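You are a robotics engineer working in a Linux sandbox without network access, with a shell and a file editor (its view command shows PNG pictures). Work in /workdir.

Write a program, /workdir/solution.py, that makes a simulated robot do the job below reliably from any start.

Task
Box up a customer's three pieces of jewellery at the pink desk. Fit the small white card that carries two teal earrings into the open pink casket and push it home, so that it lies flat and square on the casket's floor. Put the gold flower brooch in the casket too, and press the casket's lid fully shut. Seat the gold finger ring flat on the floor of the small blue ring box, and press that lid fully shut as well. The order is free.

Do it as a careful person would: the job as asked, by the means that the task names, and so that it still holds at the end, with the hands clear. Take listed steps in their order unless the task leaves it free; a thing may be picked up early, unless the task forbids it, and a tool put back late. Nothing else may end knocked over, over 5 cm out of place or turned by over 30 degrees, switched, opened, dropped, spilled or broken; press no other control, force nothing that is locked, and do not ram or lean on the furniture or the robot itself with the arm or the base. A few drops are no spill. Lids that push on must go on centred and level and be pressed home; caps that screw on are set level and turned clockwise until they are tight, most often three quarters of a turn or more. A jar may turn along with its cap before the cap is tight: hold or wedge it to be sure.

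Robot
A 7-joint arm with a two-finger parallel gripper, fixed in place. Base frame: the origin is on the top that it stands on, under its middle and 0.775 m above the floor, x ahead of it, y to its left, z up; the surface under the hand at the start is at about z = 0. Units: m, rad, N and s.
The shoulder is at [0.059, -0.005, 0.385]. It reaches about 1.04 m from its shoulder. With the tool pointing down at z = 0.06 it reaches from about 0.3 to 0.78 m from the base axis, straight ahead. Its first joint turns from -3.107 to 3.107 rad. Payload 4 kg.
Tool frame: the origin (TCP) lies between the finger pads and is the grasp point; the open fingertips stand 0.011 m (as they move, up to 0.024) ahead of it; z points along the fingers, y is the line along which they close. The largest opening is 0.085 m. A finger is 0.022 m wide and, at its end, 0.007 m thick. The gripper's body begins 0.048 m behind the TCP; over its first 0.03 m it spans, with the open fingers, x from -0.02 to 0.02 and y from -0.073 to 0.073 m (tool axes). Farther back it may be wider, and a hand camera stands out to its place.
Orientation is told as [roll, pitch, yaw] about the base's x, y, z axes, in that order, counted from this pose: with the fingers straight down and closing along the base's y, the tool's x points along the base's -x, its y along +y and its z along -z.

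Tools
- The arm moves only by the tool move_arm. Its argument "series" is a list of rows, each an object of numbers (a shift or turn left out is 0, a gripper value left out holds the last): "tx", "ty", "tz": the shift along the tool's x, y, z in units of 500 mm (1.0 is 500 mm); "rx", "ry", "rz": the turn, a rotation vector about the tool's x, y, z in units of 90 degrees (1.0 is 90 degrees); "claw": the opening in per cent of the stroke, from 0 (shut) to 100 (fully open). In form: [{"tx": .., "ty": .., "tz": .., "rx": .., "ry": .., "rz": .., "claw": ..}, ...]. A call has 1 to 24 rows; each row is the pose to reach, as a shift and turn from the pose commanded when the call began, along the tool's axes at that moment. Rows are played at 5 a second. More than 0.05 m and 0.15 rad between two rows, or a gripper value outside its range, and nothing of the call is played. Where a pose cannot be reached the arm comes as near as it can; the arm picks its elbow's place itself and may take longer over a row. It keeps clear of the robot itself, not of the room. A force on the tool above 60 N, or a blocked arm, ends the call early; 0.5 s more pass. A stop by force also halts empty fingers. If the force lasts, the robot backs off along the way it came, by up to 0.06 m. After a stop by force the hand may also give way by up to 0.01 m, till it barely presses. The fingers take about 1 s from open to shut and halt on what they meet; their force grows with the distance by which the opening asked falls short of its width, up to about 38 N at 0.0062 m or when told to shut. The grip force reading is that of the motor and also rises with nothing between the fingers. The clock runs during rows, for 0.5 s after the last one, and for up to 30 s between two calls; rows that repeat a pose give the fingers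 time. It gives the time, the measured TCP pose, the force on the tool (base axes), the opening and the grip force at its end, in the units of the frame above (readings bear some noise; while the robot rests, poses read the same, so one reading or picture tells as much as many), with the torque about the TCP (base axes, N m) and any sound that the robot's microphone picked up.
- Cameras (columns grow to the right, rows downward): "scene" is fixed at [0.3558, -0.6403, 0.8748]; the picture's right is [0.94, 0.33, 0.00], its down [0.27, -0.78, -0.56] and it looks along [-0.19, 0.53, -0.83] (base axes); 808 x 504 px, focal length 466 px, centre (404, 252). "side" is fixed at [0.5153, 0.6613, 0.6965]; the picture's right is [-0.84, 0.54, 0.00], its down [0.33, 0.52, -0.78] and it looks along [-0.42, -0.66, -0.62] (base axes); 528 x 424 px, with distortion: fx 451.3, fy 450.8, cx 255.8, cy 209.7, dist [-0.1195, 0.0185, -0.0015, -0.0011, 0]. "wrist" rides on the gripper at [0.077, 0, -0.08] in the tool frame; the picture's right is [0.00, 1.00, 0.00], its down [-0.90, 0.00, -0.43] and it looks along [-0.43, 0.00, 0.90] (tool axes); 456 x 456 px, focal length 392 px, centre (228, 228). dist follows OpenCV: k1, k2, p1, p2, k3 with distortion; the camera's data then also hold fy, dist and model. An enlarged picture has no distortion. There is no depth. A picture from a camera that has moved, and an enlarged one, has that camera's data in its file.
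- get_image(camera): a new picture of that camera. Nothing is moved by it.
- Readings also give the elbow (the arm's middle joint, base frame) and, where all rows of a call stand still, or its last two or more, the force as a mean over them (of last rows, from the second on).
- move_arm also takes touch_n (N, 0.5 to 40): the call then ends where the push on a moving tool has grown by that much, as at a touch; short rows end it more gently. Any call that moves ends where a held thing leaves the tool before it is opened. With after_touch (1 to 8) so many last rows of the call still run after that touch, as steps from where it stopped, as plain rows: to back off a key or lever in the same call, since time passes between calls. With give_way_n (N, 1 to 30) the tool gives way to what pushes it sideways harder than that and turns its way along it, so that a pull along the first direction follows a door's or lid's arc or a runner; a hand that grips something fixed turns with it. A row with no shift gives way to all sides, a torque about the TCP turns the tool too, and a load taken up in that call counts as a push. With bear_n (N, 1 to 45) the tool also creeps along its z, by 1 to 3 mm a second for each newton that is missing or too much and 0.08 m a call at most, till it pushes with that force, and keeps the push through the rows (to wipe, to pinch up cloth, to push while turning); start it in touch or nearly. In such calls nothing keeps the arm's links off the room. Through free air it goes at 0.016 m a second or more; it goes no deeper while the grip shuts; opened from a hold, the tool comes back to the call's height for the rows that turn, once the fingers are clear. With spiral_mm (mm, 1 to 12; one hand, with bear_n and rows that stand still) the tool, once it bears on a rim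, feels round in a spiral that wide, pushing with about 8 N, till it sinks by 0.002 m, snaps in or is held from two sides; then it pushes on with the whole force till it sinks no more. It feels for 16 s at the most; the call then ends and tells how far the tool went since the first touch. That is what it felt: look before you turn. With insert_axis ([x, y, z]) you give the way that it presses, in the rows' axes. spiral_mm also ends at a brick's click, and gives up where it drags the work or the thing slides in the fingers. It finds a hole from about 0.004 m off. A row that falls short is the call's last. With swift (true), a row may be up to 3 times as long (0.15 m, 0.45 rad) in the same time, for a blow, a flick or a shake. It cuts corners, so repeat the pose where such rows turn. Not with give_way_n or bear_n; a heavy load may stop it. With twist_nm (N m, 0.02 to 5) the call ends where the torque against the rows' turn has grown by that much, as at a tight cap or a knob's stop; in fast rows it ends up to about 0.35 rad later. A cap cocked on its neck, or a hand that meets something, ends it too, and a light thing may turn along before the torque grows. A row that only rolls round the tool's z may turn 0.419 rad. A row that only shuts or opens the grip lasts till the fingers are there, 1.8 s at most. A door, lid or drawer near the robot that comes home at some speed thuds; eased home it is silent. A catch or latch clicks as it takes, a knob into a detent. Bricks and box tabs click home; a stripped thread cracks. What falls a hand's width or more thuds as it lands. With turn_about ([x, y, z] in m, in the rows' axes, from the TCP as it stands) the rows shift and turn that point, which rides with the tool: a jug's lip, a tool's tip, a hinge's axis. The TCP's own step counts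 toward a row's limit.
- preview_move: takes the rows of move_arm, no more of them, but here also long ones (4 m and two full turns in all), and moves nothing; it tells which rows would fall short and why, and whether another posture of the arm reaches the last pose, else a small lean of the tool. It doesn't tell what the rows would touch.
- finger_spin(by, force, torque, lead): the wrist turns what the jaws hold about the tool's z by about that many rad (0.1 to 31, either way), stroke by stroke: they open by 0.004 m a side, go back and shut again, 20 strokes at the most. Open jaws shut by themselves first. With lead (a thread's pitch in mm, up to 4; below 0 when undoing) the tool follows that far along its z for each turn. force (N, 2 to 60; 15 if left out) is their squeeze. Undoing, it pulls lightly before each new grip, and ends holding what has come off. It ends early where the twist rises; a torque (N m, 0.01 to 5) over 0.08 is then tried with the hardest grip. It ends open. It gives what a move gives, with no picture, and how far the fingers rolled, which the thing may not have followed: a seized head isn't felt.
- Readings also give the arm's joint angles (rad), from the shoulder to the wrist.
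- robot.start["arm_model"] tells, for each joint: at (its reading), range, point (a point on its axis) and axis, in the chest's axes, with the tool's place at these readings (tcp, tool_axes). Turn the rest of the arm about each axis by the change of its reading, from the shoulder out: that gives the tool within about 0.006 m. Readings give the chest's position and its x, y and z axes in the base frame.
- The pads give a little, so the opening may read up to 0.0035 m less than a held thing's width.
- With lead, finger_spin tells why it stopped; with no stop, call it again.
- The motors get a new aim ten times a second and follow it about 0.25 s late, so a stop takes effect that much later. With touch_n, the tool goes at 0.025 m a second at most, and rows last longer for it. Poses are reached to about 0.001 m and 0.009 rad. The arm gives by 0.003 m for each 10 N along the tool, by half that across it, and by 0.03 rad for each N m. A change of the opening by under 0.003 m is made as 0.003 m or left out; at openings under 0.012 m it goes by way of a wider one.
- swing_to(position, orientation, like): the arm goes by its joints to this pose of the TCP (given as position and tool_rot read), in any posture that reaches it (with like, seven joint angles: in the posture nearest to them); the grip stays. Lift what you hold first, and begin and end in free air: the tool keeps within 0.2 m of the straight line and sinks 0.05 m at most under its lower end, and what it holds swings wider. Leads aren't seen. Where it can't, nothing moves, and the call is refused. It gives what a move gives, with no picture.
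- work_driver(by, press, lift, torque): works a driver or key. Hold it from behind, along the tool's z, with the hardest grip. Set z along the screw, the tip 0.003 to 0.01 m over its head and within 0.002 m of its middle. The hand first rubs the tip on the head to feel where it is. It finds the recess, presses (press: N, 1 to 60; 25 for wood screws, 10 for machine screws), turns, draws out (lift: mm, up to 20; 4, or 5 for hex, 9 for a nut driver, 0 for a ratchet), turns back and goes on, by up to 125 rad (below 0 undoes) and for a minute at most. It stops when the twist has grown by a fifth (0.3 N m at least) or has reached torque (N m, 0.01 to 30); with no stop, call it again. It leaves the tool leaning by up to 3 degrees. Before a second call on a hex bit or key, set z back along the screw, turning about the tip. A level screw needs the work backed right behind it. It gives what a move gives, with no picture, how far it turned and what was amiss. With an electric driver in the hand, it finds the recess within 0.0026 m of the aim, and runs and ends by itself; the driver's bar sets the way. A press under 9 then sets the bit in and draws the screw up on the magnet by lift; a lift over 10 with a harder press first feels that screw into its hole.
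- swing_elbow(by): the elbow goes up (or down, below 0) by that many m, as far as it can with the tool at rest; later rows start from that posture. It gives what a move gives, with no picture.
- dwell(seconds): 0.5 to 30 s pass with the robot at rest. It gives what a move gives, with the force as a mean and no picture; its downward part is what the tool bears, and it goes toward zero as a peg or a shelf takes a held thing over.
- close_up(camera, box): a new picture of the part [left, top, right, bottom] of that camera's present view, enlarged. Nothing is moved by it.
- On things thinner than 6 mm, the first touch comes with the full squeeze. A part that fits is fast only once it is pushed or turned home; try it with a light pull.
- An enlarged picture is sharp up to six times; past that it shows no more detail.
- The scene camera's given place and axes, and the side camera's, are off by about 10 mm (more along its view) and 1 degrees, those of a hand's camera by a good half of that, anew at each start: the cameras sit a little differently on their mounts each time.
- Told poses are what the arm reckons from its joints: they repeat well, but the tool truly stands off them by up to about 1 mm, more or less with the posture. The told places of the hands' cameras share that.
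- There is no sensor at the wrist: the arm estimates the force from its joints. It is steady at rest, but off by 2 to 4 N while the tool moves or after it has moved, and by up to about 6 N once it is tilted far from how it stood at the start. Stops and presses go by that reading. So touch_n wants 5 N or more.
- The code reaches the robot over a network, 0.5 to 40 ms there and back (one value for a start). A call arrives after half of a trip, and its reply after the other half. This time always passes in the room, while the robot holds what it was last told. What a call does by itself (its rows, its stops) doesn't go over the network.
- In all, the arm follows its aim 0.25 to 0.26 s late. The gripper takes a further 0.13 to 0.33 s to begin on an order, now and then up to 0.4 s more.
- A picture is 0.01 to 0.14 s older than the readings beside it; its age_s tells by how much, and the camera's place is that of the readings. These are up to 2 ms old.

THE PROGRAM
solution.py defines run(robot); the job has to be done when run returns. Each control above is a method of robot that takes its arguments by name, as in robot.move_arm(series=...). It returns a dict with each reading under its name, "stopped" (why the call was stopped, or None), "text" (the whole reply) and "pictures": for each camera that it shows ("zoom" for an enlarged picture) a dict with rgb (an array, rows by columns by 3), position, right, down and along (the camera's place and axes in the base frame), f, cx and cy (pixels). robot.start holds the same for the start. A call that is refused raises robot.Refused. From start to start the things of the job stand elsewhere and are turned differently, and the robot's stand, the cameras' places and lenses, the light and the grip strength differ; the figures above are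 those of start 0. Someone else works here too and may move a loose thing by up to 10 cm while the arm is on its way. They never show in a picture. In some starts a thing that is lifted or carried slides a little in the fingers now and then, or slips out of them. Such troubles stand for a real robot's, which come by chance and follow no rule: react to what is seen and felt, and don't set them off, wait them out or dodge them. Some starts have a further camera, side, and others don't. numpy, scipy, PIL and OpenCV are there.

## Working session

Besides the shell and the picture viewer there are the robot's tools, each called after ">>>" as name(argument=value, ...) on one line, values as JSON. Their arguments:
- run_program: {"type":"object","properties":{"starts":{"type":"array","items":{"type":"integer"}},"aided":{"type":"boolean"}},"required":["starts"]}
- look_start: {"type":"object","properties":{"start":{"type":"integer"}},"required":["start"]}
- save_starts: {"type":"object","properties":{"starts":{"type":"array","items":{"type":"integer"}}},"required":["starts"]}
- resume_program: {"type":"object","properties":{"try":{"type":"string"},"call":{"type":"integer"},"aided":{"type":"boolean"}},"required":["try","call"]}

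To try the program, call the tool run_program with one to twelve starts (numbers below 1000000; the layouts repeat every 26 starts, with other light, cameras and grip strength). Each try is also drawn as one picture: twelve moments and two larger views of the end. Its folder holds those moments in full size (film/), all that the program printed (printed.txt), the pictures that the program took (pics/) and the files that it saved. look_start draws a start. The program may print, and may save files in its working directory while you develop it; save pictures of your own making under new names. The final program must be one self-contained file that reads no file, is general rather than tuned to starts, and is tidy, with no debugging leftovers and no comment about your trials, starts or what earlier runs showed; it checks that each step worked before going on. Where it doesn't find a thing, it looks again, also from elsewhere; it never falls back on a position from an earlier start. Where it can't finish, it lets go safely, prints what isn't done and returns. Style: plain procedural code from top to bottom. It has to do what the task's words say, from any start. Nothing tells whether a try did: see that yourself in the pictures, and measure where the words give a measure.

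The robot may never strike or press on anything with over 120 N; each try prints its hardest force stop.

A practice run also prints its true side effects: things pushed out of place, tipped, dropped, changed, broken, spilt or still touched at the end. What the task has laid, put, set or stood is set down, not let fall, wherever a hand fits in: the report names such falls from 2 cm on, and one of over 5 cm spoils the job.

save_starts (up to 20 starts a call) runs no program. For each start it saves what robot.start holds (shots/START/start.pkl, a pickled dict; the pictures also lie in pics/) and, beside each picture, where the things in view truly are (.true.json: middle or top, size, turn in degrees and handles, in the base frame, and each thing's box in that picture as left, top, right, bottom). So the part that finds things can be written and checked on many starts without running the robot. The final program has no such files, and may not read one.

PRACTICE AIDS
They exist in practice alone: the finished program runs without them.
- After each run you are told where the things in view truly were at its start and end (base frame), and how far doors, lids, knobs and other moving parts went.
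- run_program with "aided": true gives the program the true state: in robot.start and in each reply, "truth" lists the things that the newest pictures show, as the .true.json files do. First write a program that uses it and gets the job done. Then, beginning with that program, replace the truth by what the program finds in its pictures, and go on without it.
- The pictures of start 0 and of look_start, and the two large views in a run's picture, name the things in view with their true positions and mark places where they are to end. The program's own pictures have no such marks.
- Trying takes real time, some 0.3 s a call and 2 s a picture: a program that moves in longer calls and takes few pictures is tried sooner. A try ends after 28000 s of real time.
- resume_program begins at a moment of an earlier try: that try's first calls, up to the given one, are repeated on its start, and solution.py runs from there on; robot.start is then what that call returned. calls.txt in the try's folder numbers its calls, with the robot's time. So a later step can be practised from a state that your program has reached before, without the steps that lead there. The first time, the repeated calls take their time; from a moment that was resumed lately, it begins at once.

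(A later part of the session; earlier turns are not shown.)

```bash
cd /workdir && cat src/a_head.py src/b_see.py
```

```text
"""Box up a ring, a brooch and an earring card, and shut the two boxes.

The wrist camera surveys the desk, is calibrated on the gripper's own fingers, and finds the
pieces, the boxes and the free space. Every grasp and every placing is then planned clear of the
surroundings, aimed with a fresh close look, made by touch and checked afterwards.

Lengths are in metres and angles in radians. A pose on the desk is (x, y, direction).
"""
from contextlib import suppress
from types import SimpleNamespace as Record

import cv2
import numpy as np
from scipy import ndimage
from scipy.optimize import least_squares
from scipy.spatial import KDTree
from scipy.spatial.transform import Rotation

# The robot and its stand.
ARM_AXIS = np.array([0.06, 0.0])
SHOULDER_HEIGHT = 0.385
WRIST_BACK, WRIST_NEAREST, WRIST_REACH = 0.3095, 0.247, 0.70
MAX_AZIMUTH = np.radians(99)
MAX_TWIST = 2.7
STROKE = 0.085
PAD_HALF, PAD_THICK = 0.011, 0.0063
POLE = np.array([-0.066, 0.186])
STAND = [((0.010, 0.0555, 0.0875), (0.107, 0.175, 0.0175)),
         ((0.0, 0.0, 0.035), (0.10, 0.10, 0.035)),
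         ((*ARM_AXIS, 0.3), (0.046, 0.046, 0.2)),
         ((*POLE, 0.5), (0.028, 0.028, 0.4))]
LENS = np.array([0.077, 0.0, -0.0798])
LENS_AXES = np.array([[0.0, 1.0, 0.0], [-0.9029, 0.0, -0.4298], [-0.4298, 0.0, 0.9029]]).T
FINGERS_DOWN = np.diag([-1.0, 1.0, -1.0])
UP = np.array([0.0, 0.0, 1.0])
HOVER, LIFT = 0.065, 0.03

# The boxes: x points from the middle to the hinge; half is the outer half size.
WALL = 0.003
LID_OPEN = np.radians(100)
BOXES = {
    'ring box': Record(half=np.array([0.024, 0.024]), floor=0.012, rim=0.020, lid=0.018),
    'casket': Record(half=np.array([0.040, 0.0575]), floor=0.024, rim=0.040, lid=0.0215),
}

# The pieces: x runs along the card towards its lettering. The pads come down at the opening, close
# at the gap over the desk, take the piece at hold on its x and stand grip apart; push (N) sends it home.
PIECES = {
    'ring': Record(box='ring box', half=np.array([0.012, 0.012]), height=0.006, round=True, colour='gold',
                   opening=0.036, gap=0.0008, hold=0.0, grip=0.022, push=8),
    'brooch': Record(box='casket', half=np.array([0.020, 0.020]), height=0.010, round=True, colour='gold',
                     opening=0.054, gap=0.0012, hold=0.0, grip=0.038, push=0),
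    'card': Record(box='casket', half=np.array([0.0325, 0.025]), height=0.009, round=False, colour='teal',
                   opening=0.044, gap=0.0022, hold=-0.007, grip=0.030, push=15),
}

# The work.
PITCHES = np.radians(np.arange(-35, 36, 5))  # how the hand may lean to take a piece
LEANS = np.radians(np.arange(-15, 16, 5))    # how it may lean to push something
RELEASE = 0.004                              # how much the fingers open to let go
BOX_PLAY = 0.005                             # how much wider than a piece they may be inside a box
CARD_SHIFT, CARD_HOME = 0.019, 0.0115        # where the card goes in and ends up, from the casket's middle
RING_PLAY = 0.005                            # how far off its box's middle the ring can't lean on a wall
BOX_SLIDE = 0.033                            # how far the ring box is slid if its lid is over the ring
LID_PUSHES = (18, 30)                        # N
STUCK_AFTER = (3, 5)                         # after so many failures a piece is first drawn elsewhere

# The desk's brightness, redness and blueness in plain light, and the map of what stands on it.
DESK_TINT = np.array([4.75, 0.53, 0.12])
CELL, MAP_HALF, MAP_TOP = 0.004, 0.8, 0.24
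MAP_SIZE = round(2 * MAP_HALF / CELL)
MAP_RADII = CELL * np.arange(6)
MAX_VIEWS = 40

# The score from which a thing counts as seen, and from which a sighting is worth a closer look.
SEEN, LIKELY = 0.65, 0.35


class Trouble(Exception):
    """A step did not go as it should have."""


class Missing(Trouble):
    """A thing was looked for and not found."""


# ---------------------------------------------------------------------------------- geometry

def wrap(angle):
    return (angle + np.pi) % (2 * np.pi) - np.pi


def ramp(value, low, high):
    return np.clip((value - low) / (high - low), 0, 1)


def turn(axis, angle):
    """Rotation matrices about one axis, for one angle or an array of them."""
    angle = np.asarray(angle, float)
    vectors = angle.reshape(-1, 1) * np.eye(3)['xyz'.index(axis)]
    return Rotation.from_rotvec(vectors).as_matrix().reshape(angle.shape + (3, 3))


def placed(points, pose):
    """Points of a thing in the base frame, for one pose or an array of poses."""
    pose = np.asarray(pose)
    return points @ turn('z', -pose[..., 2]) + (pose * [1, 1, 0])[..., None, :]


def lattice(*axes):
    return np.stack(np.meshgrid(*axes, indexing='ij'), -1).reshape(-1, len(axes))


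def circle(radius, z, count=16, first=0.0, last=2 * np.pi):
    angles = np.linspace(first, last, count, endpoint=False)
    return np.c_[radius * np.cos(angles), radius * np.sin(angles), np.full(count, z)]


def side(half, z, index, count=8, share=0.8):
    """Points along one side of a level rectangle: 0 is the +x side, then anticlockwise."""
    along = np.linspace(-share, share, count)
    x, y = [(1, along), (along, 1), (-1, along), (along, -1)][index]
    return np.stack(np.broadcast_arrays(x * half[0], y * half[1], z), -1)


def fingertip(opening):
    """How far the fingertips stand ahead of the TCP at this opening."""
    return np.sqrt(0.0575 ** 2 - (0.037 - (0.0853 - opening) / 2) ** 2) - 0.033


def lid_frame(box, angle):
    """The hinge and the lid's axes in the frame of its box; the shut lid lies along -x."""
    return np.array([box.half[0], 0, box.rim + 0.001]), turn('y', angle)


def relative(pose, frame):
    """The place of a pose in the frame of another."""
    return (pose[..., :2] - frame[:2]) @ turn('z', frame[2])[:2, :2]


def inside(job, box, pose, margin=0.0):
    return (abs(relative(pose, job.poses[box])) < BOXES[box].half - WALL - margin).all(-1)


def open_boxes(job):
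    return [box for box in BOXES if box in job.poses and job.lids[box] > 0]


def floor_under(job, pose):
    """The height of what a piece at this pose lies on: the floor of a box, or the desk."""
    return max([BOXES[box].floor for box in open_boxes(job) if inside(job, box, pose)], default=0.0)


def box_solids(name, pose, lid_angle):
    """The walls and the lid of a box, each as (centre, axes, half size)."""
    box = BOXES[name]
    (x, y), z = box.half, box.rim / 2
    hinge, lid_axes = lid_frame(box, lid_angle)
    parts = [((sign * (x - WALL / 2), 0, z), np.eye(3), (WALL / 2, y, z)) for sign in (-1, 1)]
    parts += [((0, sign * (y - WALL / 2), z), np.eye(3), (x, WALL / 2, z)) for sign in (-1, 1)]
    parts.append((hinge + lid_axes @ [-x, 0, box.lid / 2], lid_axes, (x + 0.001, y, box.lid / 2)))
    return [(placed(np.array([centre]), pose)[0], turn('z', pose[2]) @ axes, np.array(half))
            for centre, axes, half in parts]


def solids(job, without=None):
    """The stand and the boxes that have been found."""
    found = [(np.array(centre), np.eye(3), np.array(half)) for centre, half in STAND]
    for name in BOXES:
        if name in job.poses and name != without:
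            found += box_solids(name, job.poses[name], job.lids[name])
    return found


def hidden(points, eye, blocks):
    """Whether one of the blocks stands between the eye and each point."""
    covered = np.zeros(np.broadcast(points, eye).shape[:-1], bool)
    for centre, axes, half in blocks:
        start = (eye - centre) @ axes
        way = (points - eye) @ axes + 1e-12
        near, far = (-half - start) / way, (half - start) / way
        enter, leave = np.minimum(near, far).max(-1), np.maximum(near, far).min(-1)
        covered = covered | ((enter < leave) & (leave > 0) & (enter < 0.99))
    return covered


# ------------------------------------------------------------------------------------ seeing

def make_view(picture, blocks, cast):
    """A picture with its camera's data, its colour cast, and the blocks that hide parts of it."""
    return Record(rgb=np.array(picture['rgb'], np.uint8), cast=cast, blocks=blocks, peaks={},
                  eye=np.array(picture['position']), focal=picture['f'],
                  axes=np.array([picture['right'], picture['down'], picture['along']]).T,
                  centre=np.array([picture['cx'], picture['cy']]) - 0.5)


def shades_of(view):
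    """Each pixel's brightness, redness and blueness on a logarithmic scale, without the cast."""
    red, green, blue = np.log(cv2.GaussianBlur(view.rgb.astype(np.float32), (0, 0), 0.7) + 6).transpose(2, 0, 1)
    return np.dstack([green, red - green, blue - green]) - view.cast


def colours_of(view):
    """How much each pixel is of each colour."""
    light, red, blue = np.ascontiguousarray(shades_of(view).transpose(2, 0, 1))
    gold = ramp(-blue, 0.05, 0.45) * ramp(red, -0.1, 0.05)
    return {
        'gold': gold,
        'wine or gold': np.maximum(ramp(red, 0.45, 0.65) * ramp(blue, -0.1, 0.0), gold),
        'teal': ramp(-red, 0.1, 0.5) * ramp(blue, 0.35, 0.15),
        'blue': ramp(blue, 0.1, 0.3) * ramp(red, 0.1, -0.1),
        'pale': ramp(abs(red), 0.35, 0.2) * ramp(abs(blue + 0.05), 0.45, 0.25),
        'light': light,
        'warm': -blue,
        'brass': -blue - 0.5 * light,
    }


def colour_cast(views):
    """How far the light and the camera put the desk, the commonest pink thing, off its own tint."""
    pixels = np.vstack([np.dstack([shades_of(view) + view.cast, view.rgb[..., 0]])[::4, ::4].reshape(-1, 4)
                        for view in views])
    pink = pixels[(pixels[:, 1] > 0.1) & (pixels[:, 2] > -0.1) & (pixels[:, 3] > 80) & (pixels[:, 3] < 245)]
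    if len(pink) < 100:
        return np.zeros(3, np.float32)
    desk = pink[pink[:, 1] > np.percentile(pink[:, 1], 75) - 0.17]
    return (np.median(desk[:, :3], 0) - DESK_TINT).astype(np.float32)


def project(view, points):
    local = (points - view.eye) @ view.axes
    return local[..., :2] / np.maximum(local[..., 2:], 1e-3) * view.focal + view.centre


def in_picture(view, points, border=2):
    pixels = project(view, points)
    return ((pixels > border) & (pixels < np.array(view.rgb.shape[1::-1]) - 1 - border)).all(-1)


def sample(image, pixels):
    pixels = pixels.astype(np.float32)
    return cv2.remap(image, pixels[..., 0], pixels[..., 1], cv2.INTER_LINEAR)


def from_above(view, image, corner, cell, size, z):
    """The image laid on the level z, as a square array indexed by x and y from the corner."""
    plane = np.array([[0, cell, corner[0]], [cell, 0, corner[1]], [0, 0, z]])
    plane[:, 2] -= view.eye
    camera = np.array([[view.focal, 0, view.centre[0]], [0, view.focal, view.centre[1]], [0, 0, 1]])
    warp = camera @ view.axes.T @ plane
    laid = cv2.warpPerspective(image, warp, (size, size), flags=cv2.INTER_LINEAR | cv2.WARP_INVERSE_MAP)
    steps = np.arange(size, dtype=np.float32)
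    return laid * (warp[2, 0] * steps + warp[2, 1] * steps[:, None] + warp[2, 2] > 0)


def calibrate(views, opening):
    """The wrist camera's shift and turn on its mount, from the fingers' outline on the desk."""
    redness = np.max([view.rgb[..., 0] * np.exp(-view.cast[1]) - view.rgb[..., 1] for view in views], 0)
    desk = cv2.GaussianBlur(redness, (0, 0), 0.7) > 0.55 * np.median(redness)
    distance = ndimage.distance_transform_edt(desk) - ndimage.distance_transform_edt(~desk)
    distance = cv2.GaussianBlur(distance - 0.5 * np.sign(distance), (0, 0), 1.0)
    inner, tip = opening / 2, fingertip(opening)
    outline = np.vstack([
        lattice([PAD_HALF], inner + np.linspace(0.001, 0.005, 6), [tip - 0.0039]),
        lattice(np.linspace(-0.004, 0.004, 6), [inner], [tip]),
        lattice([-PAD_HALF], [inner], tip - np.linspace(0.007, 0.022, 8)),
        lattice([PAD_HALF], [inner + PAD_THICK], tip - np.linspace(0.0045, 0.0065, 2))])
    outline = np.vstack([outline, outline * [1, -1, 1]])

    def misfit(fix):
        lens = Record(eye=LENS + fix[:3], axes=Rotation.from_rotvec(fix[3:]).as_matrix() @ LENS_AXES,
                      focal=views[0].focal, centre=views[0].centre)
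        off = ndimage.map_coordinates(distance, project(lens, outline).T[::-1], order=1, mode='nearest')
        return np.r_[off / 1.5, fix[:3] @ LENS_AXES / [0.004, 0.004, 0.008], fix[3:] / 0.006]

    fix = np.zeros(6)
    for scale in (10, 3, 1):
        fix = least_squares(misfit, fix, loss='soft_l1', f_scale=scale, x_scale=0.001).x
    if np.mean(misfit(fix) ** 2) > 0.8:
        raise Trouble('the fingers did not stand out against the desk')
    return fix


def correct(view, fix):
    """Move a wrist view's camera to where the calibration puts it."""
    tool = view.axes @ LENS_AXES.T
    view.eye = view.eye + tool @ fix[:3]
    view.axes = tool @ Rotation.from_rotvec(fix[3:]).as_matrix() @ LENS_AXES
    return view


def marks(name):
    """What a thing looks like: tests, each a colour, a constant and weighted sets of points.

    A test comes to about 1 on the thing and to 0 or less elsewhere.
    """
    arcs = [(k * np.pi / 3, (k + 1) * np.pi / 3) for k in range(6)]
    if name == 'ring':
        band, hole, outside = (circle(radius, 0.004) for radius in (0.0095, 0.003, 0.014))
        tests = [('brass', 0, (2.6, circle(0.0095, 0.004, 4, *arc)), (-1.3, circle(0.014, 0.004, 4, *arc)),
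                  (-1.3, circle(0.004, 0.004, 4, *arc))) for arc in arcs]
        tests += [('warm', 0, (6, band), (-6, outside)), ('warm', 1.2, (6, outside), (-6, hole)),
                  ('light', 1.1, (2.5, outside), (-2.5, hole)), ('gold', 1.2, (-1.5, outside))]
        return tests + [('gold', 1.5, (5, outside), (-5, np.roll(outside, k, 0)[[0, 1, 8, 9]])) for k in (0, 2, 4, 6)]
    if name == 'brooch':
        tests = [('gold', 0, (1.1, circle(0.0165, 0.005, 6, *arc)), (-1.1, circle(0.023, 0.005, 6, *arc)))
                 for arc in arcs]
        return tests + [('gold', 0, (1.2, circle(0.010, 0.007)))]
    if name == 'card':
        drops = [lattice(np.linspace(-0.013, 0.001, 5), [y], [0.005]) for y in (-0.0107, 0.0107)]
        studs = lattice([0.0105], [-0.0107, 0.0107], [0.003])
        tests = [('teal', 0, (1.1, drop), (-1.1, drop + [0, y, 0])) for drop in drops for y in (-0.009, 0.009)]
        tests.append(('gold', 0, (1.7, studs), (-1.7, studs - [0.03, 0, 0])))
        return tests + [('pale', 0, (1.0, side(PIECES[name].half - 0.004, 0.001, k))) for k in range(4)]
    box = BOXES[name]
    hinge, lid_axes = lid_frame(box, LID_OPEN - np.linspace(0, 0.01 / box.half[0] / 2, 5))
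    clasp = hinge + np.vstack([lid_axes @ [-2 * box.half[0] - 0.002, y, 0.003] for y in (-0.003, 0.003)])
    beside = np.vstack([clasp + [0, y, 0] for y in (-0.018, 0.018)])
    tests = [('gold', 0, (4.5, clasp), (-4.5, beside))]
    for k in (1, 2, 3):
        rim = side(box.half - WALL / 2, box.rim, k)
        if name == 'ring box':
            tests.append(('blue', 0, (1.3, rim), (-1.3, side(box.half + 0.012, box.rim, k))))
        else:
            within, lining = (side(box.half - steps * WALL, box.rim, k) for steps in (3, 6))
            tests += [('light', 0, (1.6, rim), (-1.6, within)), ('wine or gold', 0, (1.1, lining))]
    if name == 'ring box':
        lining = lattice([-0.013, -0.004], [-0.013, 0, 0.013], [box.floor])
        return tests + [('pale', 0, (1.0, lining)), ('blue', 0, (1.6, beside))]
    front = hinge + lattice([-2 * box.half[0]], np.linspace(-0.045, 0.045, 10), [0.012]) @ lid_axes[1].T
    return tests + [('wine or gold', 1.4, (-2.5, front))]


def scan(view, name, centre, reach, base=0.0, cell=0.002):
    """The poses within reach of the centre that best fit a thing's marks, as (score, pose), best first."""
    tests, colours = marks(name), colours_of(view)
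    border = int(0.085 / cell)
    count = 2 * int(reach / cell) + 1
    corner = np.asarray(centre[:2]) - cell * (count // 2 + border)
    blur = max(0.3, 0.4 * cell * view.focal / (view.eye[2] - base))
    layers = {}

    def mean(colour, points, direction):
        key = colour, points[0, 2]
        if key not in layers:
            image = cv2.GaussianBlur(colours[colour], (0, 0), blur)
            layers[key] = from_above(view, image, corner, cell, count + 2 * border, base + key[1])
        shifts = np.round(placed(points, (0, 0, direction))[:, :2] / cell).astype(int) + border
        return sum(layers[key][i:i + count, j:j + count] for i, j in shifts) / len(shifts)

    scores, directions = np.zeros((2, count, count))
    is_round = name in PIECES and PIECES[name].round
    for direction in [0.0] if is_round else np.radians(np.arange(0, 360, 5)):
        total = 0
        for colour, constant, *terms in tests:
            value = constant + sum(weight * mean(colour, points, direction) for weight, points in terms)
            total = total + 1 / np.maximum(value, 0.03)
        directions[len(tests) / total > scores] = direction
        scores = np.maximum(scores, len(tests) / total)
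    whole = from_above(view, np.ones_like(colours['pale']), corner + cell * border, cell, count, base)
    scores *= ndimage.minimum_filter(whole, int(0.03 / cell), mode='nearest') > 0.9
    peaks = []
    for _ in range(3):
        index = np.unravel_index(scores.argmax(), scores.shape)
        peaks.append((scores[index], np.r_[corner + cell * (border + np.array(index)), directions[index]]))
        cv2.circle(scores, (int(index[1]), int(index[0])), int(0.03 / cell), 0, -1)
    return peaks


def outline(name):
    """Points on a thing's level edges and the outward direction at each."""
    box = BOXES.get(name)
    if name == 'card':
        rectangles = [(PIECES[name].half, 0.001)]
    elif name == 'ring box':
        rectangles = [(box.half, box.rim), (box.half, 0.0)]
    else:
        rectangles = [(box.half, box.rim), (box.half - WALL, box.rim), (box.half - WALL, box.floor)]
    points = [side(half, z, k, 14, 1 - 0.004 / max(half)) for half, z in rectangles for k in range(4)]
    normals = [np.tile(circle(1, 0, 4)[k], (14, 1)) for _ in rectangles for k in range(4)]
    return np.vstack(points), np.vstack(normals)


def fit_edges(view, name, pose, blocks, base=0.0, spread=(0.002, 0.002, 0.04)):
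    """Settle a pose on the edges that can be seen, with some play in size; also gives their crispness (0 to 1)."""
    points, normals = outline(name)
    points = points + [0, 0, base]
    seen = np.ones(len(points), bool)
    image = shades_of(view) if name == 'casket' else colours_of(view)['pale' if name == 'card' else 'blue']
    if name == 'ring box':
        # Its silhouette is the foot of the walls that face the camera and the rim of the others.
        facing = ((view.eye - placed(points, pose)) * placed(normals, pose * [0, 0, 1])).sum(1) > 0
        seen = facing == (points[:, 2] == 0)
    if name in BOXES:
        seen &= (normals[:, 0] < 0.5) | (points[:, 2] == BOXES[name].floor)
    for shift in (-0.0005, 0.0005):
        where = placed(points + [0, 0, 0.0008] + shift * normals, pose)
        seen &= in_picture(view, where, 12) & ~hidden(where, view.eye, blocks)
    if seen.sum() < 14:
        return pose, 0.0
    points, normals = points[seen], normals[seen]
    pixel = (view.eye[2] - base) / view.focal
    random = np.random.default_rng(0)
    guess, cover = np.r_[pose, 1.0], np.diag(np.square([*spread, 0.015]))
    for gap in np.geomspace(0.0014, max(0.0004, pixel), 10):
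        blurred = cv2.GaussianBlur(image, (0, 0), 0.6 * gap / pixel)
        trials = random.multivariate_normal(guess, cover, 600)
        sized = points * np.c_[trials[:, 3], trials[:, 3], np.ones(len(trials))][:, None]
        inner, outer = [sample(blurred, project(view, placed(sized + shift * normals, trials[:, :3])))
                        for shift in (-gap, gap)]
        contrast = np.linalg.norm(inner - outer, axis=-1) if image.ndim == 3 else inner - outer
        crisp = np.tanh(contrast / 0.4).mean(1)
        doubt = 20 * (trials[:, 3] - 1) ** 2 + 15 * np.linalg.norm(trials[:, :2] - pose[:2], axis=1)
        best = trials[np.argsort(doubt - crisp)[:30]]
        guess, cover = best.mean(0), 0.75 * np.cov(best.T) + 0.25 * cover
    return guess[:3], crisp.max()
```

```bash
cd /workdir && cat src/c_map.py src/d_move.py
```

```text
# -------------------------------------------------------------------------------- free space

def bare_desk(job, view):
    """The pixels that show smooth pink desk, rather than clutter, a box or the robot."""
    shades = shades_of(view)
    light, red, blue = (cv2.GaussianBlur(shades, (0, 0), 0.8) - DESK_TINT).transpose(2, 0, 1)
    grain = cv2.blur(abs(shades[..., 0] - cv2.GaussianBlur(shades[..., 0], (0, 0), 2)), (5, 5))
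    rich = red > np.where(view.rgb[..., 0] > 248, -0.3, -0.13)
    bare = rich & (red < 0.25) & (abs(blue + 0.02) < 0.1) & (light > -1.5) & (grain < 0.04)
    rows, columns = bare.shape
    pixels = lattice(np.arange(1.5, rows, 4), np.arange(1.5, columns, 4))[:, ::-1]
    rays = np.c_[(pixels - view.centre) / view.focal, np.ones(len(pixels))] @ view.axes.T
    ground = view.eye - rays * view.eye[2] / np.minimum(rays[:, 2:], -0.2)
    covered = hidden(ground, view.eye, solids(job) + view.blocks) | (rays[:, 2] > -0.2)
    covered = cv2.dilate(covered.reshape(-1, len(np.arange(1.5, columns, 4))).astype(np.uint8), None)
    bare &= cv2.resize(covered, (columns, rows)) == 0
    return cv2.morphologyEx(bare.astype(np.float32), cv2.MORPH_OPEN, np.ones((5, 5), np.uint8))


def carve(job, view):
    """Lower the map wherever this view looks through to the bare desk."""
    bare = bare_desk(job, view)
    for z in np.arange(0, min(MAP_TOP, view.eye[2] - 0.05), 0.006):
        through = from_above(view, bare, (-MAP_HALF, -MAP_HALF), CELL, MAP_SIZE, z) > 0.9
        job.carved[through & (job.carved > z)] = z


def recarve(job):
    job.carved = np.full((MAP_SIZE, MAP_SIZE), MAP_TOP, np.float32)
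    for view in job.views:
        carve(job, view)


def cells_of(points):
    index = np.clip(np.round((points[..., :2] + MAP_HALF) / CELL).astype(int), 0, MAP_SIZE - 1)
    return index[..., 0], index[..., 1]


def bare_share(job, centre, radius):
    """How much of a circle on the desk has been seen bare."""
    return np.mean(job.carved[cells_of(circle(radius, 0, 24)[:, :2] + centre[:2])] == 0)


def update_heights(job):
    """The desk's extent, and the clutter's greatest height within each of MAP_RADII of each cell."""
    bare = cv2.morphologyEx((job.carved == 0).astype(np.uint8), cv2.MORPH_OPEN, np.ones((4, 4), np.uint8))
    parts = ndimage.label(cv2.dilate(bare, np.ones((5, 5), np.uint8)))[0] * bare
    largest = parts == np.bincount(parts[parts > 0]).argmax()
    corners = cv2.boxPoints(cv2.minAreaRect(cv2.findNonZero(largest.astype(np.uint8))))
    job.desk = cv2.fillConvexPoly(np.zeros_like(bare), corners.round().astype(np.int32), 1) > 0
    # What has not been seen is taller far away, and empty only off the desk's edge by the arm or by a piece.
    steps = CELL * np.arange(MAP_SIZE) - MAP_HALF
    far = np.hypot(steps[:, None] - ARM_AXIS[0], steps - ARM_AXIS[1]) > 0.55
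    for _, pose in (job.last_seen[name] for name in PIECES if name in job.last_seen):
        far &= job.desk | (np.hypot(steps[:, None] - pose[0], steps - pose[1]) > 0.2)
    heights = np.where(far, 1.5 * job.carved, job.desk * job.carved)
    known = [((*STAND[0][0][:2], 0), np.add(STAND[0][1][:2], 0.008))]
    for name, pose in job.poses.items():
        if name in BOXES:
            behind = 0.4 * BOXES[name].half[0] + BOXES[name].lid
            middle = placed(np.array([[behind / 2, 0, 0]]), pose)[0]
            known.append(((*middle[:2], pose[2]), BOXES[name].half + [behind / 2 + 0.008, 0.008]))
        else:
            known.append((pose, PIECES[name].half + 0.008))
    for pose, (x, y) in known:
        corners = placed(np.array([[x, y, 0], [-x, y, 0], [-x, -y, 0], [x, -y, 0]]), pose)
        cv2.fillConvexPoly(heights, np.stack(cells_of(corners)[::-1], -1).astype(np.int32), 0)
    heights = cv2.morphologyEx(heights, cv2.MORPH_OPEN, np.ones((3, 3), np.uint8))
    job.heights = [cv2.dilate(heights, cv2.getStructuringElement(cv2.MORPH_ELLIPSE, (2 * k + 1, 2 * k + 1)))
                   for k in range(len(MAP_RADII))]


def rim_of(name):
    """Points round a piece, in its own frame."""
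    piece = PIECES[name]
    return circle(piece.half[0], 0, 12) if piece.round else lattice(*[[-1, 0, 1]] * 2, [0]) * [*piece.half, 0]


def held_corners(held):
    """Points round the piece in the fingers, in the tool frame."""
    level = placed(rim_of(held.name), (0, 0, held.turned)) + held.offset
    return level @ held.lean


def hand_shape(opening, held=None):
    """Points on the outside of the hand in the tool frame, each followed by the margin it wants."""
    inner, tip = opening / 2, fingertip(opening)
    knuckle = np.array([0.061, -0.0635]) + opening / STROKE * np.array([0.007, -0.0235])
    finger = np.array([[PAD_HALF, inner, tip, 0.003],
                       [PAD_HALF, inner + PAD_THICK, tip, 0.003],
                       [PAD_HALF, inner + PAD_THICK, tip - 0.0062, 0.003],
                       [0.0075, inner + 0.0135, tip - 0.0062, 0.003],
                       [0.0075, inner + 0.0135, tip - 0.034, 0.004],
                       [0.0135, inner + 0.031, tip - 0.048, 0.008],
                       [0.0135, *knuckle, 0.010],
                       [0.0195, 0.0375, -0.1, 0.010]])
    profile = np.vstack([finger[:3], *[np.linspace(a, b, 3, endpoint=False) for a, b in zip(finger[3:], finger[4:])],
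                         np.linspace(finger[2], [PAD_HALF, inner + PAD_THICK, tip - 0.0375, 0.004], 4)[1:],
                         np.linspace([0.0195, inner + 0.007, tip - 0.04, 0.006], [0.0195, 0.013, -0.078, 0.01], 3)])
    parts = [profile * [x, y, 1, 1] for x in (-1, 0, 1) for y in (-1, 1)]
    bulky = [circle(0.0375, z, 12) for z in (-0.078, -0.105, -0.13)]
    bulky += [circle(0.046, z, 12) for z in (-0.155, -0.19, -0.23, -0.27)]
    bulky.append(LENS + lattice([-0.021, 0, 0.021], [-0.021, 0, 0.021], [-0.025, 0.005]) @ LENS_AXES.T)
    bulky.append(lattice([0.08], [-0.045, 0, 0.045], [-0.15, -0.2]))
    bulky.append(lattice([-0.05, -0.063], [-0.019, 0, 0.019], [-0.083, -0.12]))
    parts += [np.c_[points, np.full(len(points), 0.012)] for points in bulky]
    if held:
        corners = held_corners(held)
        parts.append(np.c_[corners, np.full(len(corners), 0.003)])
    return np.vstack(parts)


def hand_blocks(job):
    """What the fingers and the piece in them hide from the wrist camera, as (centre, axes, half size)."""
    inner, tip = job.opening / 2, fingertip(job.opening)
    finger = [((0, inner + 0.0032, tip - 0.019), (0.0115, 0.004, 0.0195)),
              ((0, inner + 0.008, tip - 0.025), (0.008, 0.007, 0.0195)),
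              ((0, inner + 0.018, tip - 0.058), (0.02, 0.018, 0.022))]
    blocks = [(job.tcp + job.tool @ np.multiply(centre, [1, sign, 1]), job.tool, np.array(half))
              for centre, half in finger for sign in (-1, 1)]
    if job.held:
        base, pose = held_pose(job)
        half = np.r_[PIECES[job.held.name].half + 0.003, 0.0003]
        blocks.append((np.r_[pose[:2], base], turn('z', pose[2]), half))
    return blocks


def crowding(job, tcps, tools, shape, room=0.0, without=None):
    """How far the hand intrudes on its margins at each pose: 0 is clear, 1 is touching."""
    points = (tcps[..., None, :] + shape[:, :3] @ np.swapaxes(tools, -1, -2)).astype(np.float32)
    cells = cells_of(points)
    gap = np.full(points.shape[:-1], 1.0)
    for radius, heights in zip(MAP_RADII, job.heights):
        top = heights[cells]
        gap = np.minimum(gap, np.where(top > 0, np.hypot(radius, np.maximum(points[..., 2] - top, 0)), 1))
    for centre, axes, half in solids(job, without):
        beyond = abs((points - centre) @ axes) - half
        gap = np.minimum(gap, np.linalg.norm(np.maximum(beyond, 0), axis=-1) + np.minimum(beyond.max(-1), 0))
    intrusion = np.maximum(1 - gap / (shape[:, 3] + room), 0) ** 2
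    return intrusion.max(-1) + 5 * intrusion.mean(-1)


# ------------------------------------------------------------------------------------ moving

def attitude(heading, pitch, roll):
    """Tool axes with the camera towards the heading; a positive pitch lifts the camera's side."""
    return turn('z', np.add(heading, np.pi)) @ FINGERS_DOWN @ turn('y', pitch) @ turn('x', roll)


def angle_between(tools, other):
    return np.arccos(np.clip(((tools * other).sum((-1, -2)) - 1) / 2, -1, 1))


def posture(tcps, tools):
    """Tool poses as the arm takes them: the wrist's radius and azimuth, height, twist and lean."""
    wrist = tcps[..., :2] - WRIST_BACK * tools[..., :2, 2] - ARM_AXIS
    azimuth = np.arctan2(wrist[..., 1], wrist[..., 0])
    local = turn('z', -azimuth) @ tools
    x, z = local[..., 0], local[..., 2]
    level = x + x[..., 2:] / (1 - z[..., 2:]) * (z - UP)
    twist = np.arctan2(level[..., 1], level[..., 0])
    return np.stack([np.linalg.norm(wrist, axis=-1), azimuth, tcps[..., 2], twist, z[..., 0], z[..., 1]], -1)


def tool_poses(postures):
    radius, azimuth, height, twist, outward, across = postures.T
    z = np.c_[outward, across, -np.sqrt(1 - outward ** 2 - across ** 2)]
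    level = np.c_[np.cos(twist), np.sin(twist), 0 * twist]
    x = level - (level * z).sum(1, keepdims=True) / (1 - z[:, 2:]) * (z - UP)
    tools = turn('z', azimuth) @ np.stack([x, np.cross(z, x), z], -1)
    wrist = ARM_AXIS + radius[:, None] * np.c_[np.cos(azimuth), np.sin(azimuth)]
    return np.c_[wrist + WRIST_BACK * tools[:, :2, 2], height], tools


def tool_pose(values):
    tcps, tools = tool_poses(np.array([values]))
    return tcps[0], tools[0]


def farthest(height):
    """The wrist's greatest radius with the TCP at this height."""
    return np.sqrt(WRIST_REACH ** 2 - (height + WRIST_BACK - SHOULDER_HEIGHT) ** 2)


def lowest(tools, opening):
    """How far the lowest corner of the pads lies under the TCP."""
    corners = lattice([-PAD_HALF, PAD_HALF], np.array([-1, 1]) * (opening / 2 + PAD_THICK), [fingertip(opening)])
    return -(tools[..., 2, :] @ corners.T).min(-1)


def shut_fingers(tools, way):
    """Where the TCP is from the lower front edge of the shut fingers as they push this level way."""
    front = abs(way @ tools)[:, :2] @ [PAD_HALF, PAD_THICK]
    return np.outer(lowest(tools, 0), UP) - np.outer(front, way) - fingertip(0) * tools[:, :, 2] * [1, 1, 0]


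def held_pose(job):
    """The height and the pose of the piece in the fingers, as far as they are known."""
    level = job.tool @ job.held.lean.T
    middle = job.tcp + level @ job.held.offset
    return middle[2], np.r_[middle[:2], np.arctan2(level[1, 0], level[0, 0]) + job.held.turned]


def note(job, reply):
    """Keep the robot's newest readings."""
    job.tcp = np.array(reply['position'], float)
    job.tool = Rotation.from_euler('xyz', reply['tool_rot']).as_matrix() @ FINGERS_DOWN
    job.opening = min(max(reply['gripper_width'], 0.0), STROKE)
    job.joints = np.array(reply['joint angles'], float)
    return reply.get('stopped')


def command(job, control, **arguments):
    """Give the robot one order; gives the reason if it was stopped on the way."""
    try:
        stopped = note(job, getattr(job.robot, control)(**arguments))
    except job.robot.Refused as refusal:
        raise Trouble(f'{control} was refused: {refusal}')
    if stopped and job.held:
        note(job, job.robot.dwell(seconds=0.6))
    if job.held and job.opening < PIECES[job.held.name].grip - 0.008:
        name = job.held.name
        job.last_seen[name] = 0.0, held_pose(job)[1]
        job.held = job.chosen = None
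        raise Trouble(f'the {name} slipped out of the fingers')
    return stopped


def rows_for(job, tcps, tools):
    """Poses as the rows of a move from where the tool is."""
    shifts = (tcps - job.tcp) @ job.tool / 0.5
    turns = Rotation.from_matrix(job.tool.T @ tools).as_rotvec() / (np.pi / 2)
    return [dict(zip(('tx', 'ty', 'tz', 'rx', 'ry', 'rz'), row)) for row in np.c_[shifts, turns].tolist()]


def can_reach(job, tcp, tool):
    """Whether some posture of the arm takes this pose without meeting the robot's own body."""
    reply = job.robot.preview_move(series=rows_for(job, tcp[None], tool[None]))
    return 'no clear posture' not in reply['text']


def play(job, tcps, tools, **options):
    """Move through these poses; gives the reason if the move was stopped on the way."""
    for first in range(0, len(tcps), 24):
        rows = rows_for(job, tcps[first:first + 24], tools[first:first + 24])
        stopped = command(job, 'move_arm', series=rows, **options)
        if stopped:
            return stopped
    return None


def straight(job, tcp, tool, step=0.02, **options):
    swing = Rotation.from_matrix(job.tool.T @ tool).as_rotvec()
    count = int(max(np.linalg.norm(tcp - job.tcp) / step, np.linalg.norm(swing) / 0.08)) + 1
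    shares = np.linspace(0, 1, count + 1)[1:, None]
    return play(job, job.tcp + shares * (tcp - job.tcp),
                job.tool @ Rotation.from_rotvec(shares * swing).as_matrix(), **options)


def feel(job, tcp, tool, step=0.001, force=6):
    """Go straight towards a pose; tells whether something firm was met on the way."""
    while straight(job, tcp, tool, step, touch_n=force):
        stop = job.tcp
        if np.linalg.norm(tcp - stop) < 0.0015:
            return False
        probe = stop + (tcp - stop) * min(1, 0.005 / np.linalg.norm(tcp - stop))
        if straight(job, probe, tool, 0.001, touch_n=force) and np.linalg.norm(job.tcp - stop) < 0.0015:
            return True
    return False


def set_fingers(job, opening):
    if abs(opening - job.opening) > 0.002:
        command(job, 'move_arm', series=[{'claw': 100 * min(opening / STROKE, 1)}])


def glide(start, end, step):
    """Poses between two postures, no farther apart than the step."""
    tcps, tools = tool_poses(np.linspace(start, end, 9))
    shifts, turns = np.linalg.norm(np.diff(tcps, axis=0), axis=1), angle_between(tools[1:], tools[:-1])
    longest = max(shifts.max(), turns.max() / 3.3)
    return tool_poses(np.linspace(start, end, int(8 * longest / step) + 2)[1:])


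def within_reach(values):
    """The posture nearest to this one that the arm may take."""
    radius, azimuth, height = values[:3]
    return np.r_[np.clip(radius, WRIST_NEAREST, farthest(height)), min(azimuth, MAX_AZIMUTH), values[2:]]


def drawn_back(tcp, tool, height):
    """The posture reached by drawing the tool back along its axis to this height."""
    return within_reach(posture(tcp + tool[:, 2] * max(height - tcp[2], 0) / tool[2, 2], tool))


def exposure(job, tcps):
    """How high the piece in the fingers is at each of these places, weighed more where it isn't over bare desk."""
    reach = max(PIECES[job.held.name].half) + 0.012
    under = cells_of(tcps[:, None] + circle(reach, 0, 8))
    bare = (job.desk[under] & (job.heights[0][under] == 0)).all(1)
    for box in BOXES.keys() & job.poses.keys():
        bare &= ~inside(job, box, tcps, -reach - WALL)
    return (tcps[:, 2] - fingertip(job.opening)) * np.where(bare, 1, 5)


def way_to(job, tcp, tool):
    """Postures that lead up, across and down to a pose; a piece is kept low and turned over bare desk."""
    start, end = posture(job.tcp, job.tool), posture(tcp, tool)
    low = min(job.tcp[2], tcp[2])
    if not job.held:
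        low = min(0.22, low + 0.8 * max(np.linalg.norm(tcp - job.tcp) + 0.1 * abs(end[3] - start[3]) - 0.02, 0))
    shape = hand_shape(job.opening, job.held)
    least, way = np.inf, None
    for outward, across, _ in [(0, 0, 0), *circle(0.095, 0, 10 if job.held else 0)]:
        for height in np.arange(low, max(low, 1.5 * MAP_TOP) + 0.03, 0.015):
            rise, fall = drawn_back(job.tcp, job.tool, height), drawn_back(tcp, tool, height)
            beside = within_reach(fall + [outward, across / fall[0], 0, 0, 0, 0])
            tcps, tools = map(np.concatenate, zip(glide(rise, beside, 0.015), glide(beside, fall, 0.015)))
            cost = 2 * height + (0.02 * exposure(job, tcps).sum() if job.held else 0)
            if cost >= least:
                break
            cost += crowding(job, tcps, tools, shape, room=0.01).max()
            if cost < least:
                least, way = cost, [rise, beside, fall, end]
    return way


def cross(job, tcp, tool):
    """Go to a pose by a way that is clear."""
    for goal in way_to(job, tcp, tool):
        here = posture(job.tcp, job.tool)
        if abs(goal - here)[:3].max() > 0.004 or abs(goal - here).max() > 0.02:
            sinking = goal[2] < min(here[2] - 0.004, 0.2)
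            stopped = play(job, *glide(here, goal, 0.016 if sinking else 0.028 if job.held else 0.036))
            if stopped:
                raise Trouble(f'the arm was stopped: {stopped}')
        if abs(job.joints[2]) > 0.8 and abs(job.joints[1]) > 0.3:
            command(job, 'swing_elbow', by=0.3)
        if np.linalg.norm(tool_pose(goal)[0] - job.tcp) > 0.03:
            raise Trouble('the arm fell short of its way')


def swing_in_place(job, like):
    """Take the present pose again with joint angles like these; the arm stays as it is if it finds no way."""
    orientation = Rotation.from_matrix(job.tool @ FINGERS_DOWN).as_euler('xyz')
    with suppress(job.robot.Refused):
        note(job, job.robot.swing_to(position=job.tcp.tolist(), orientation=orientation.tolist(), like=like.tolist()))


def unwind(job):
    """In the free air by the arm, raise the elbow and turn back a shoulder or wrist that has flipped over."""
    _, azimuth, _, twist = posture(job.tcp, job.tool)[:4]
    if abs(job.joints[2]) > 2.0:
        cross(job, *tool_pose([0.26, azimuth, 0.337, twist, 0.34, 0]))
        swing_in_place(job, job.joints - job.joints[2] * np.array([1, 0, 1, 0, 0, 0, 0]))
    cross(job, *tool_pose([0.26, azimuth, 0.26, twist, 0.34, 0]))
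    command(job, 'swing_elbow', by=0.3)
    if abs(job.joints[4]) > np.pi / 2:
        swing_in_place(job, wrap(job.joints * [1, 1, 1, 1, 1, -1, 1] + [0, 0, 0, 0, np.pi, 0, np.pi]))


def travel(job, tcp, tool):
    """Go to a pose, first unwinding the arm if a joint might run out of range on the way."""
    twist = posture(tcp, tool)[3] - posture(job.tcp, job.tool)[3]
    wound_up = abs(job.joints[6] + twist) > 3.0 and abs(twist) > 0.3
    if abs(job.joints[2]) > 2.0 or wound_up and (abs(job.joints[4]) > 1.2 or not job.held):
        unwind(job)
    cross(job, tcp, tool)
    for _ in range(3):
        off = np.linalg.norm(tcp - job.tcp) + 0.1 * angle_between(tool, job.tool)
        if off < 0.0025 or straight(job, tcp, tool):
            break
    if off > 0.005:
        unwind(job)
        raise Trouble('the arm could not reach its pose')


def choose(job, tools, routes, costs, shape, without=None):
    """The option that is within reach, clear of its surroundings and cheapest: (cost, index)."""
    radius, azimuth, height, twist = np.moveaxis(posture(routes, tools[:, None])[..., :4], -1, 0)
    reachable = (radius >= WRIST_NEAREST) & (radius < farthest(height)) \
        & (azimuth < MAX_AZIMUTH) & (abs(twist) < MAX_TWIST)
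    costs = costs + 0.3 * ramp(abs(twist[:, 0]), 2.0, MAX_TWIST)
    costs = costs + 0.05 * abs(twist[:, 0] - posture(job.tcp, job.tool)[3])
    for tool in job.tried:
        costs = costs + ramp(angle_between(tools, tool), 0.5, 0.0)
    order = np.argsort(costs)
    order = order[reachable.all(1)[order] & np.isfinite(costs[order])]
    best = np.inf, None
    for first in range(0, len(order), 16):
        batch = order[first:first + 16]
        if costs[batch[0]] >= best[0]:
            break
        stations = np.concatenate([routes[batch], (routes[batch, 1:] + routes[batch, :-1]) / 2], 1)
        totals = costs[batch] + 6 * crowding(job, stations, tools[batch, None], shape, without=without).max(1)
        if totals.min() < best[0]:
            best = totals.min(), batch[totals.argmin()]
    return best


def tightness(job, tools, routes, costs, shape):
    """How crowded the best of these routes is at its worst."""
    index = choose(job, tools, routes, costs, shape)[1]
    return np.inf if index is None else crowding(job, routes[index], tools[index], shape).max()


def choose_route(job, tools, routes, costs, shape, without):
    """The index of the best route whose lowest point the arm can take."""
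    costs = costs.copy()
    for _ in range(40):
        index = choose(job, tools, routes, costs, shape, without)[1]
        if index is None:
            break
        if can_reach(job, min(routes[index], key=lambda tcp: tcp[2]) - 0.005 * UP, tools[index]):
            return index
        costs[index] = np.inf
    raise Trouble('no way of holding the hand is within reach')


def line_up(job, options, opening, look, without=None):
    """Go to the start of the best route and look again there, until the route holds good."""
    for _ in range(4):
        tools, routes, costs = options()
        index = choose_route(job, tools, routes, costs, hand_shape(opening, job.held), without)
        job.chosen = tools[index]
        travel(job, routes[index, 0], tools[index])
        if not job.held:
            set_fingers(job, opening)
        look()
        tool, route = (values[index] for values in options()[:2])
        if np.linalg.norm(route[0] - job.tcp) < 0.006 and angle_between(tool, job.tool) < 0.1:
            straight(job, route[0], tool)
            return route, tool
    raise Trouble('things did not stay where they were seen')
```

```bash
cd /workdir && cat src/e_find.py
```

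```text
# ----------------------------------------------------------------------------------- finding

def wide_view(job):
    picture = job.robot.get_image(camera='wrist')['pictures']['wrist']
    return correct(make_view(picture, hand_blocks(job), job.cast), job.fix)


def keep_view(job):
    """Take a whole picture, keep it for searching and add it to the map."""
    job.views.append(wide_view(job))
    carve(job, job.views[-1])
    del job.views[:-MAX_VIEWS]


def close_view(job, points):
    """An enlarged picture of the part of the wrist camera's view that holds these points."""
    first = job.views[0]
    lens = Record(eye=job.tcp + job.tool @ LENS, axes=job.tool @ LENS_AXES, focal=first.focal, centre=first.centre)
    pixels = project(correct(lens, job.fix), points)
    limit = min(first.rgb.shape[:2])
    size = int(np.clip(np.ptp(pixels, axis=0).max(), limit / 5, limit))
    left, top = np.clip((pixels.min(0) + pixels.max(0) - size) / 2, 0, limit - size).astype(int).tolist()
    picture = job.robot.close_up(camera='wrist', box=[left, top, left + size, top + size])['pictures']['zoom']
    return correct(make_view(picture, hand_blocks(job), job.cast), job.fix)


def survey(job):
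    """Look over the desk, in two rings round the arm, for as far as the desk goes."""
    start = posture(job.tcp, job.tool)
    start[2] = max(start[2], 0.33)
    straight(job, *tool_pose(start))
    set_fingers(job, 0.07)
    twist = 0.6 if job.views else 0.0
    rings = (0.25, 0.31, 0.26, 0.28, 0.12), (0.33, 0.34, 0.44, 0.50, 0.06)
    spots = [(np.array([radius, azimuth, height, twist, np.sin(pitch), 0]),
              ARM_AXIS + seen * np.array([np.cos(azimuth), np.sin(azimuth)]), around)
             for radius, height, pitch, seen, around in rings
             for azimuth in MAX_AZIMUTH - 0.02 - np.radians(np.arange(0, 260, 32))]
    near = list(range(len(spots) // 2))
    while near:
        index = min(near, key=lambda k: abs(spots[k][0] - posture(job.tcp, job.tool))[[0, 1, 0]].sum())
        travel(job, *tool_pose(spots.pop(index)[0]))
        job.views.append(wide_view(job))
        job.cast = colour_cast(job.views)
        for view in job.views:
            view.cast = job.cast
        carve(job, job.views[-1])
        near = [k for k, (_, seen, around) in enumerate(spots)
                if max(bare_share(job, seen, 0.06), bare_share(job, seen, around)) > 0.12 or len(job.views) < 3]
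    job.fix = calibrate(job.views, job.opening)
    for view in job.views:
        correct(view, job.fix)
    recarve(job)
    update_heights(job)


def look_at(job, target, distance, aim):
    """Bring the camera as nearly over a point as it can be, with the point aim off the tool's axis."""
    heading, pitch, roll = lattice(np.radians(np.arange(0, 360, 15)), aim + np.radians([-30, -20, -10, 0, 10, 20]),
                                   np.radians([-25, -12, 0, 12, 25])).T
    tools = attitude(heading, pitch, roll)
    rays = tools @ [-np.sin(aim), 0, np.cos(aim)]
    eyes = target - distance * rays
    blocked = hidden(target + 0.03 * UP, eyes, solids(job)[:len(STAND)])
    costs = 8 * (1 + rays[:, 2]) + 0.5 * roll ** 2 + 3 * blocked
    for eye in job.looked_from:
        costs += ramp(np.linalg.norm(eyes - eye, axis=1), 0.1, 0.0)
    tcps = eyes - tools @ LENS
    cost, index = choose(job, tools, tcps[:, None], costs, hand_shape(job.opening, job.held))
    if cost > 8:
        return False
    travel(job, tcps[index], tools[index])
    job.looked_from.append(eyes[index])
    keep_view(job)
    return True


def extent(name, pose, base, slack):
    """Points that bound a thing and the slack round it."""
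    if name in PIECES:
        return circle(max(PIECES[name].half) * 1.3 + slack, base, 8) + [*pose[:2], 0]
    box = BOXES[name]
    reach = max(box.half) + slack
    return np.vstack([circle(1.3 * reach, 0, 8), circle(reach, box.rim + 2 * box.half[0], 8)]) + [*pose[:2], 0]


def fit_box(job, name, view, score, pose):
    """A box's pose by its edges, as (score, pose); where it was last seen wins a near tie with a new place."""
    guesses = [(pose, 0.03)] if score >= SEEN else []
    if name in job.last_seen:
        guesses.append((job.last_seen[name][1], 0.0))
    fits = []
    for guess, handicap in guesses:
        fitted, crisp = fit_edges(view, name, guess, view.blocks + box_solids(name, guess, LID_OPEN))
        fits.append((crisp - handicap, fitted))
    return max(fits, key=lambda fit: fit[0], default=(0.0, pose))


def settle(job, name, base, pose):
    """Note where a thing lies."""
    job.poses[name] = pose
    job.last_seen[name] = base, pose
    update_heights(job)


def confirm(job, name, pose, base):
    """Look closely for a thing near a pose from where the camera is, and note where it lies."""
    slack = 0.045 if name == 'casket' else 0.02
    view = close_view(job, extent(name, pose, base, slack))
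    cell = 0.0004 if name in PIECES and PIECES[name].round else 0.001
    score, pose = scan(view, name, pose, slack, base, cell)[0]
    if name in BOXES:
        score, pose = fit_box(job, name, view, score, pose)
    elif floor_under(job, pose) != base:
        base = floor_under(job, pose)
        score, pose = scan(view, name, pose, slack / 2, base, cell)[0]
    if score < SEEN:
        return False
    if name == 'card':
        pose = fit_edges(view, name, pose, view.blocks + solids(job), base)[0]
    settle(job, name, base, pose)
    return True


def sightings(job, name):
    """Where the kept views may show a thing, on the desk or in an open box: (score, base, pose)."""
    found = []
    for view in job.views:
        if name not in view.peaks:
            ahead = view.axes[:, 2] / min(view.axes[2, 2], -0.5)
            peaks = scan(view, name, view.eye - ahead * view.eye[2], 0.7 * view.eye[2])
            view.peaks[name] = [(score, 0.0, pose) for score, pose in peaks]
            for box in open_boxes(job) if name in PIECES else []:
                score, pose = scan(view, name, job.poses[box], max(BOXES[box].half), BOXES[box].floor)[0]
                if inside(job, box, pose):
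                    view.peaks[name].append((score + 0.2, BOXES[box].floor, pose))
        found += view.peaks[name]
    radius = 1.3 * max((BOXES.get(name) or PIECES[name]).half) + 0.015
    return [(score * (1 if base else ramp(bare_share(job, pose, radius), 0.0, 0.4)), base, pose)
            for score, base, pose in found
            if job.desk[cells_of(circle(0.04, 0) + pose)].any() and np.linalg.norm(pose[:2] - ARM_AXIS) < 0.68]


def find(job, name, looks=30):
    """Find a thing: try where it was last, then its likeliest sightings, then look from elsewhere."""
    job.poses.pop(name, None)
    job.veiled.discard(name)
    job.looked_from = []
    last = job.last_seen.get(name)
    origin = last[1][:2] if last else job.tcp[:2]
    places = [place for place in lattice(*[np.arange(-0.72, 0.73, 0.12)] * 2)
              if np.linalg.norm(place - ARM_AXIS) < 0.52 and bare_share(job, place, 0.05) > 0.3]
    places.sort(key=lambda place: np.linalg.norm(place - origin))
    places = [job.poses[box][:2] for box in open_boxes(job) if not last] + places
    rejected = []
    for _ in range(looks):
        leads = [(2.0, *last)] if last and not rejected else sightings(job, name)
        leads = [lead for lead in leads if lead[0] > LIKELY and sum(
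            np.linalg.norm(lead[2][:2] - spot) < 0.015 for spot in rejected) < (2 if lead[0] > 0.7 else 1)]
        if leads:
            _, base, pose = max(leads, key=lambda lead: lead[0])
            distance, aim = (0.36, 0.16) if job.held else (0.33, 0.26)
            if look_at(job, np.r_[pose[:2], base], distance, aim) and confirm(job, name, pose, base):
                return
            rejected.append(pose[:2])
        elif places:
            look_at(job, np.r_[places.pop(0), 0], 0.36, 0.3)
        else:
            break
    raise Missing(f'the {name} was not found')


def colour_cloud(job, name, views):
    """The points in space near a piece's last place that all these views show in its colour."""
    x, y = job.last_seen[name][1][:2]
    steps = np.arange(-0.1, 0.1, 0.002)
    points = lattice(x + steps, y + steps, np.arange(0.002, 0.05, 0.002))
    cells = cells_of(points)
    points = points[job.desk[cells] & (job.heights[1][cells] == 0)]
    masks = [cv2.dilate(colours_of(view)[PIECES[name].colour], None) > 0.5 for view in views]
    shown = np.array([ndimage.map_coordinates(mask, project(view, points).T[::-1], order=0)
                      for view, mask in zip(views, masks)])
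    points, shown = points[shown.sum(0) >= 2], shown[:, shown.sum(0) >= 2]
    keep = np.all([seen | hidden(points, view.eye, solids(job) + view.blocks) for view, seen in zip(views, shown)], 0)
    # The hinges and the other pieces are gold too.
    for other, pose in job.poses.items():
        if other in BOXES:
            off_hinge = abs(relative(points, pose) - [BOXES[other].half[0], 0])
            keep &= (off_hinge > [0.005, BOXES[other].half[1]]).any(1)
        else:
            keep &= (abs(relative(points, pose)) > PIECES[other].half + 0.003).any(1)
    return points[keep]


def sight_askew(job, name):
    """Look from three sides for a piece that doesn't lie flat; gives the points that belong to it."""
    target = np.r_[job.last_seen[name][1][:2], 0.02]
    job.looked_from = []
    views = [job.views[-1] for _ in range(3) if look_at(job, target, 0.3, 0.26)]
    points = colour_cloud(job, name, views) if len(views) > 1 else []
    if len(points) < 30:
        raise Missing(f'the {name} was not found askew either')
    spots = KDTree(points[:, :2])
    radius = min(PIECES[name].half) + 0.003
    middle = points[spots.query_ball_point(points[:, :2], radius, return_length=True).argmax()]
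    for _ in range(3):
        near = points[spots.query_ball_point(middle[:2], radius)]
        middle = near.mean(0)
    return near


def follow_box(job, name):
    """Settle a box's pose on its edges as the camera sees them now; tells whether they were there."""
    pose = job.poses[name]
    view = close_view(job, placed(outline(name)[0] * [1.3, 1.3, 1], pose))
    fitted, crisp = fit_edges(view, name, pose, view.blocks + solids(job))
    if crisp < 0.5 or np.linalg.norm(fitted[:2] - pose[:2]) > 0.006:
        return False
    job.poses[name] = fitted
    job.last_seen[name] = 0.0, fitted
    return True


def refresh(job, name):
    """Measure a thing again from where the camera is; if it can't be seen there, find it.

    A thing that then turns out not to have moved is only veiled from here, and keeps its pose.
    """
    base, pose = job.last_seen[name]
    seen = confirm(job, name, pose, base) if name in PIECES else follow_box(job, name)
    if not seen and name not in job.veiled:
        keep_view(job)
        find(job, name)
        if np.linalg.norm(job.poses[name][:2] - pose[:2]) < 0.005:
            job.veiled.add(name)


def refresh_held_card(job):
    """Measure how the card sits in the fingers."""
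    base, pose = held_pose(job)
    view = wide_view(job)
    fitted, crisp = fit_edges(view, 'card', pose, view.blocks[:-1], base, (0.003, 0.003, 0.08))
    if crisp > 0.8:
        job.held.offset[:2] += (fitted - pose)[:2] @ turn('z', pose[2] - job.held.turned)[:2, :2]
        job.held.turned += fitted[2] - pose[2]


def refresh_held_ring(job):
    """Measure how far along the pads the ring sits, from the two arcs that show between them."""
    base, pose = held_pose(job)
    view = wide_view(job)
    gold = colours_of(view)['gold']
    shifts = np.linspace(-0.015, 0.015, 61)
    centres = np.c_[placed(np.outer(shifts, [1, 0, 0]), pose)[:, :2], 0 * shifts + pose[2]]

    def arc(radius, z, middle):
        points = placed(circle(radius, base + z, 7, middle - 0.6, middle + 0.8), centres)
        return sample(gold, project(view, points)).mean(1)

    near = arc(0.0102, 0.003, 0) - arc(0.0135, 0.0, 0)
    far = arc(0.0088, 0.005, np.pi) - arc(0.0135, 0.006, np.pi)
    scores = np.minimum(near, far)
    if scores.max() > 0.3:
        job.held.offset[0] += shifts[scores > 0.8 * scores.max()].mean()
```

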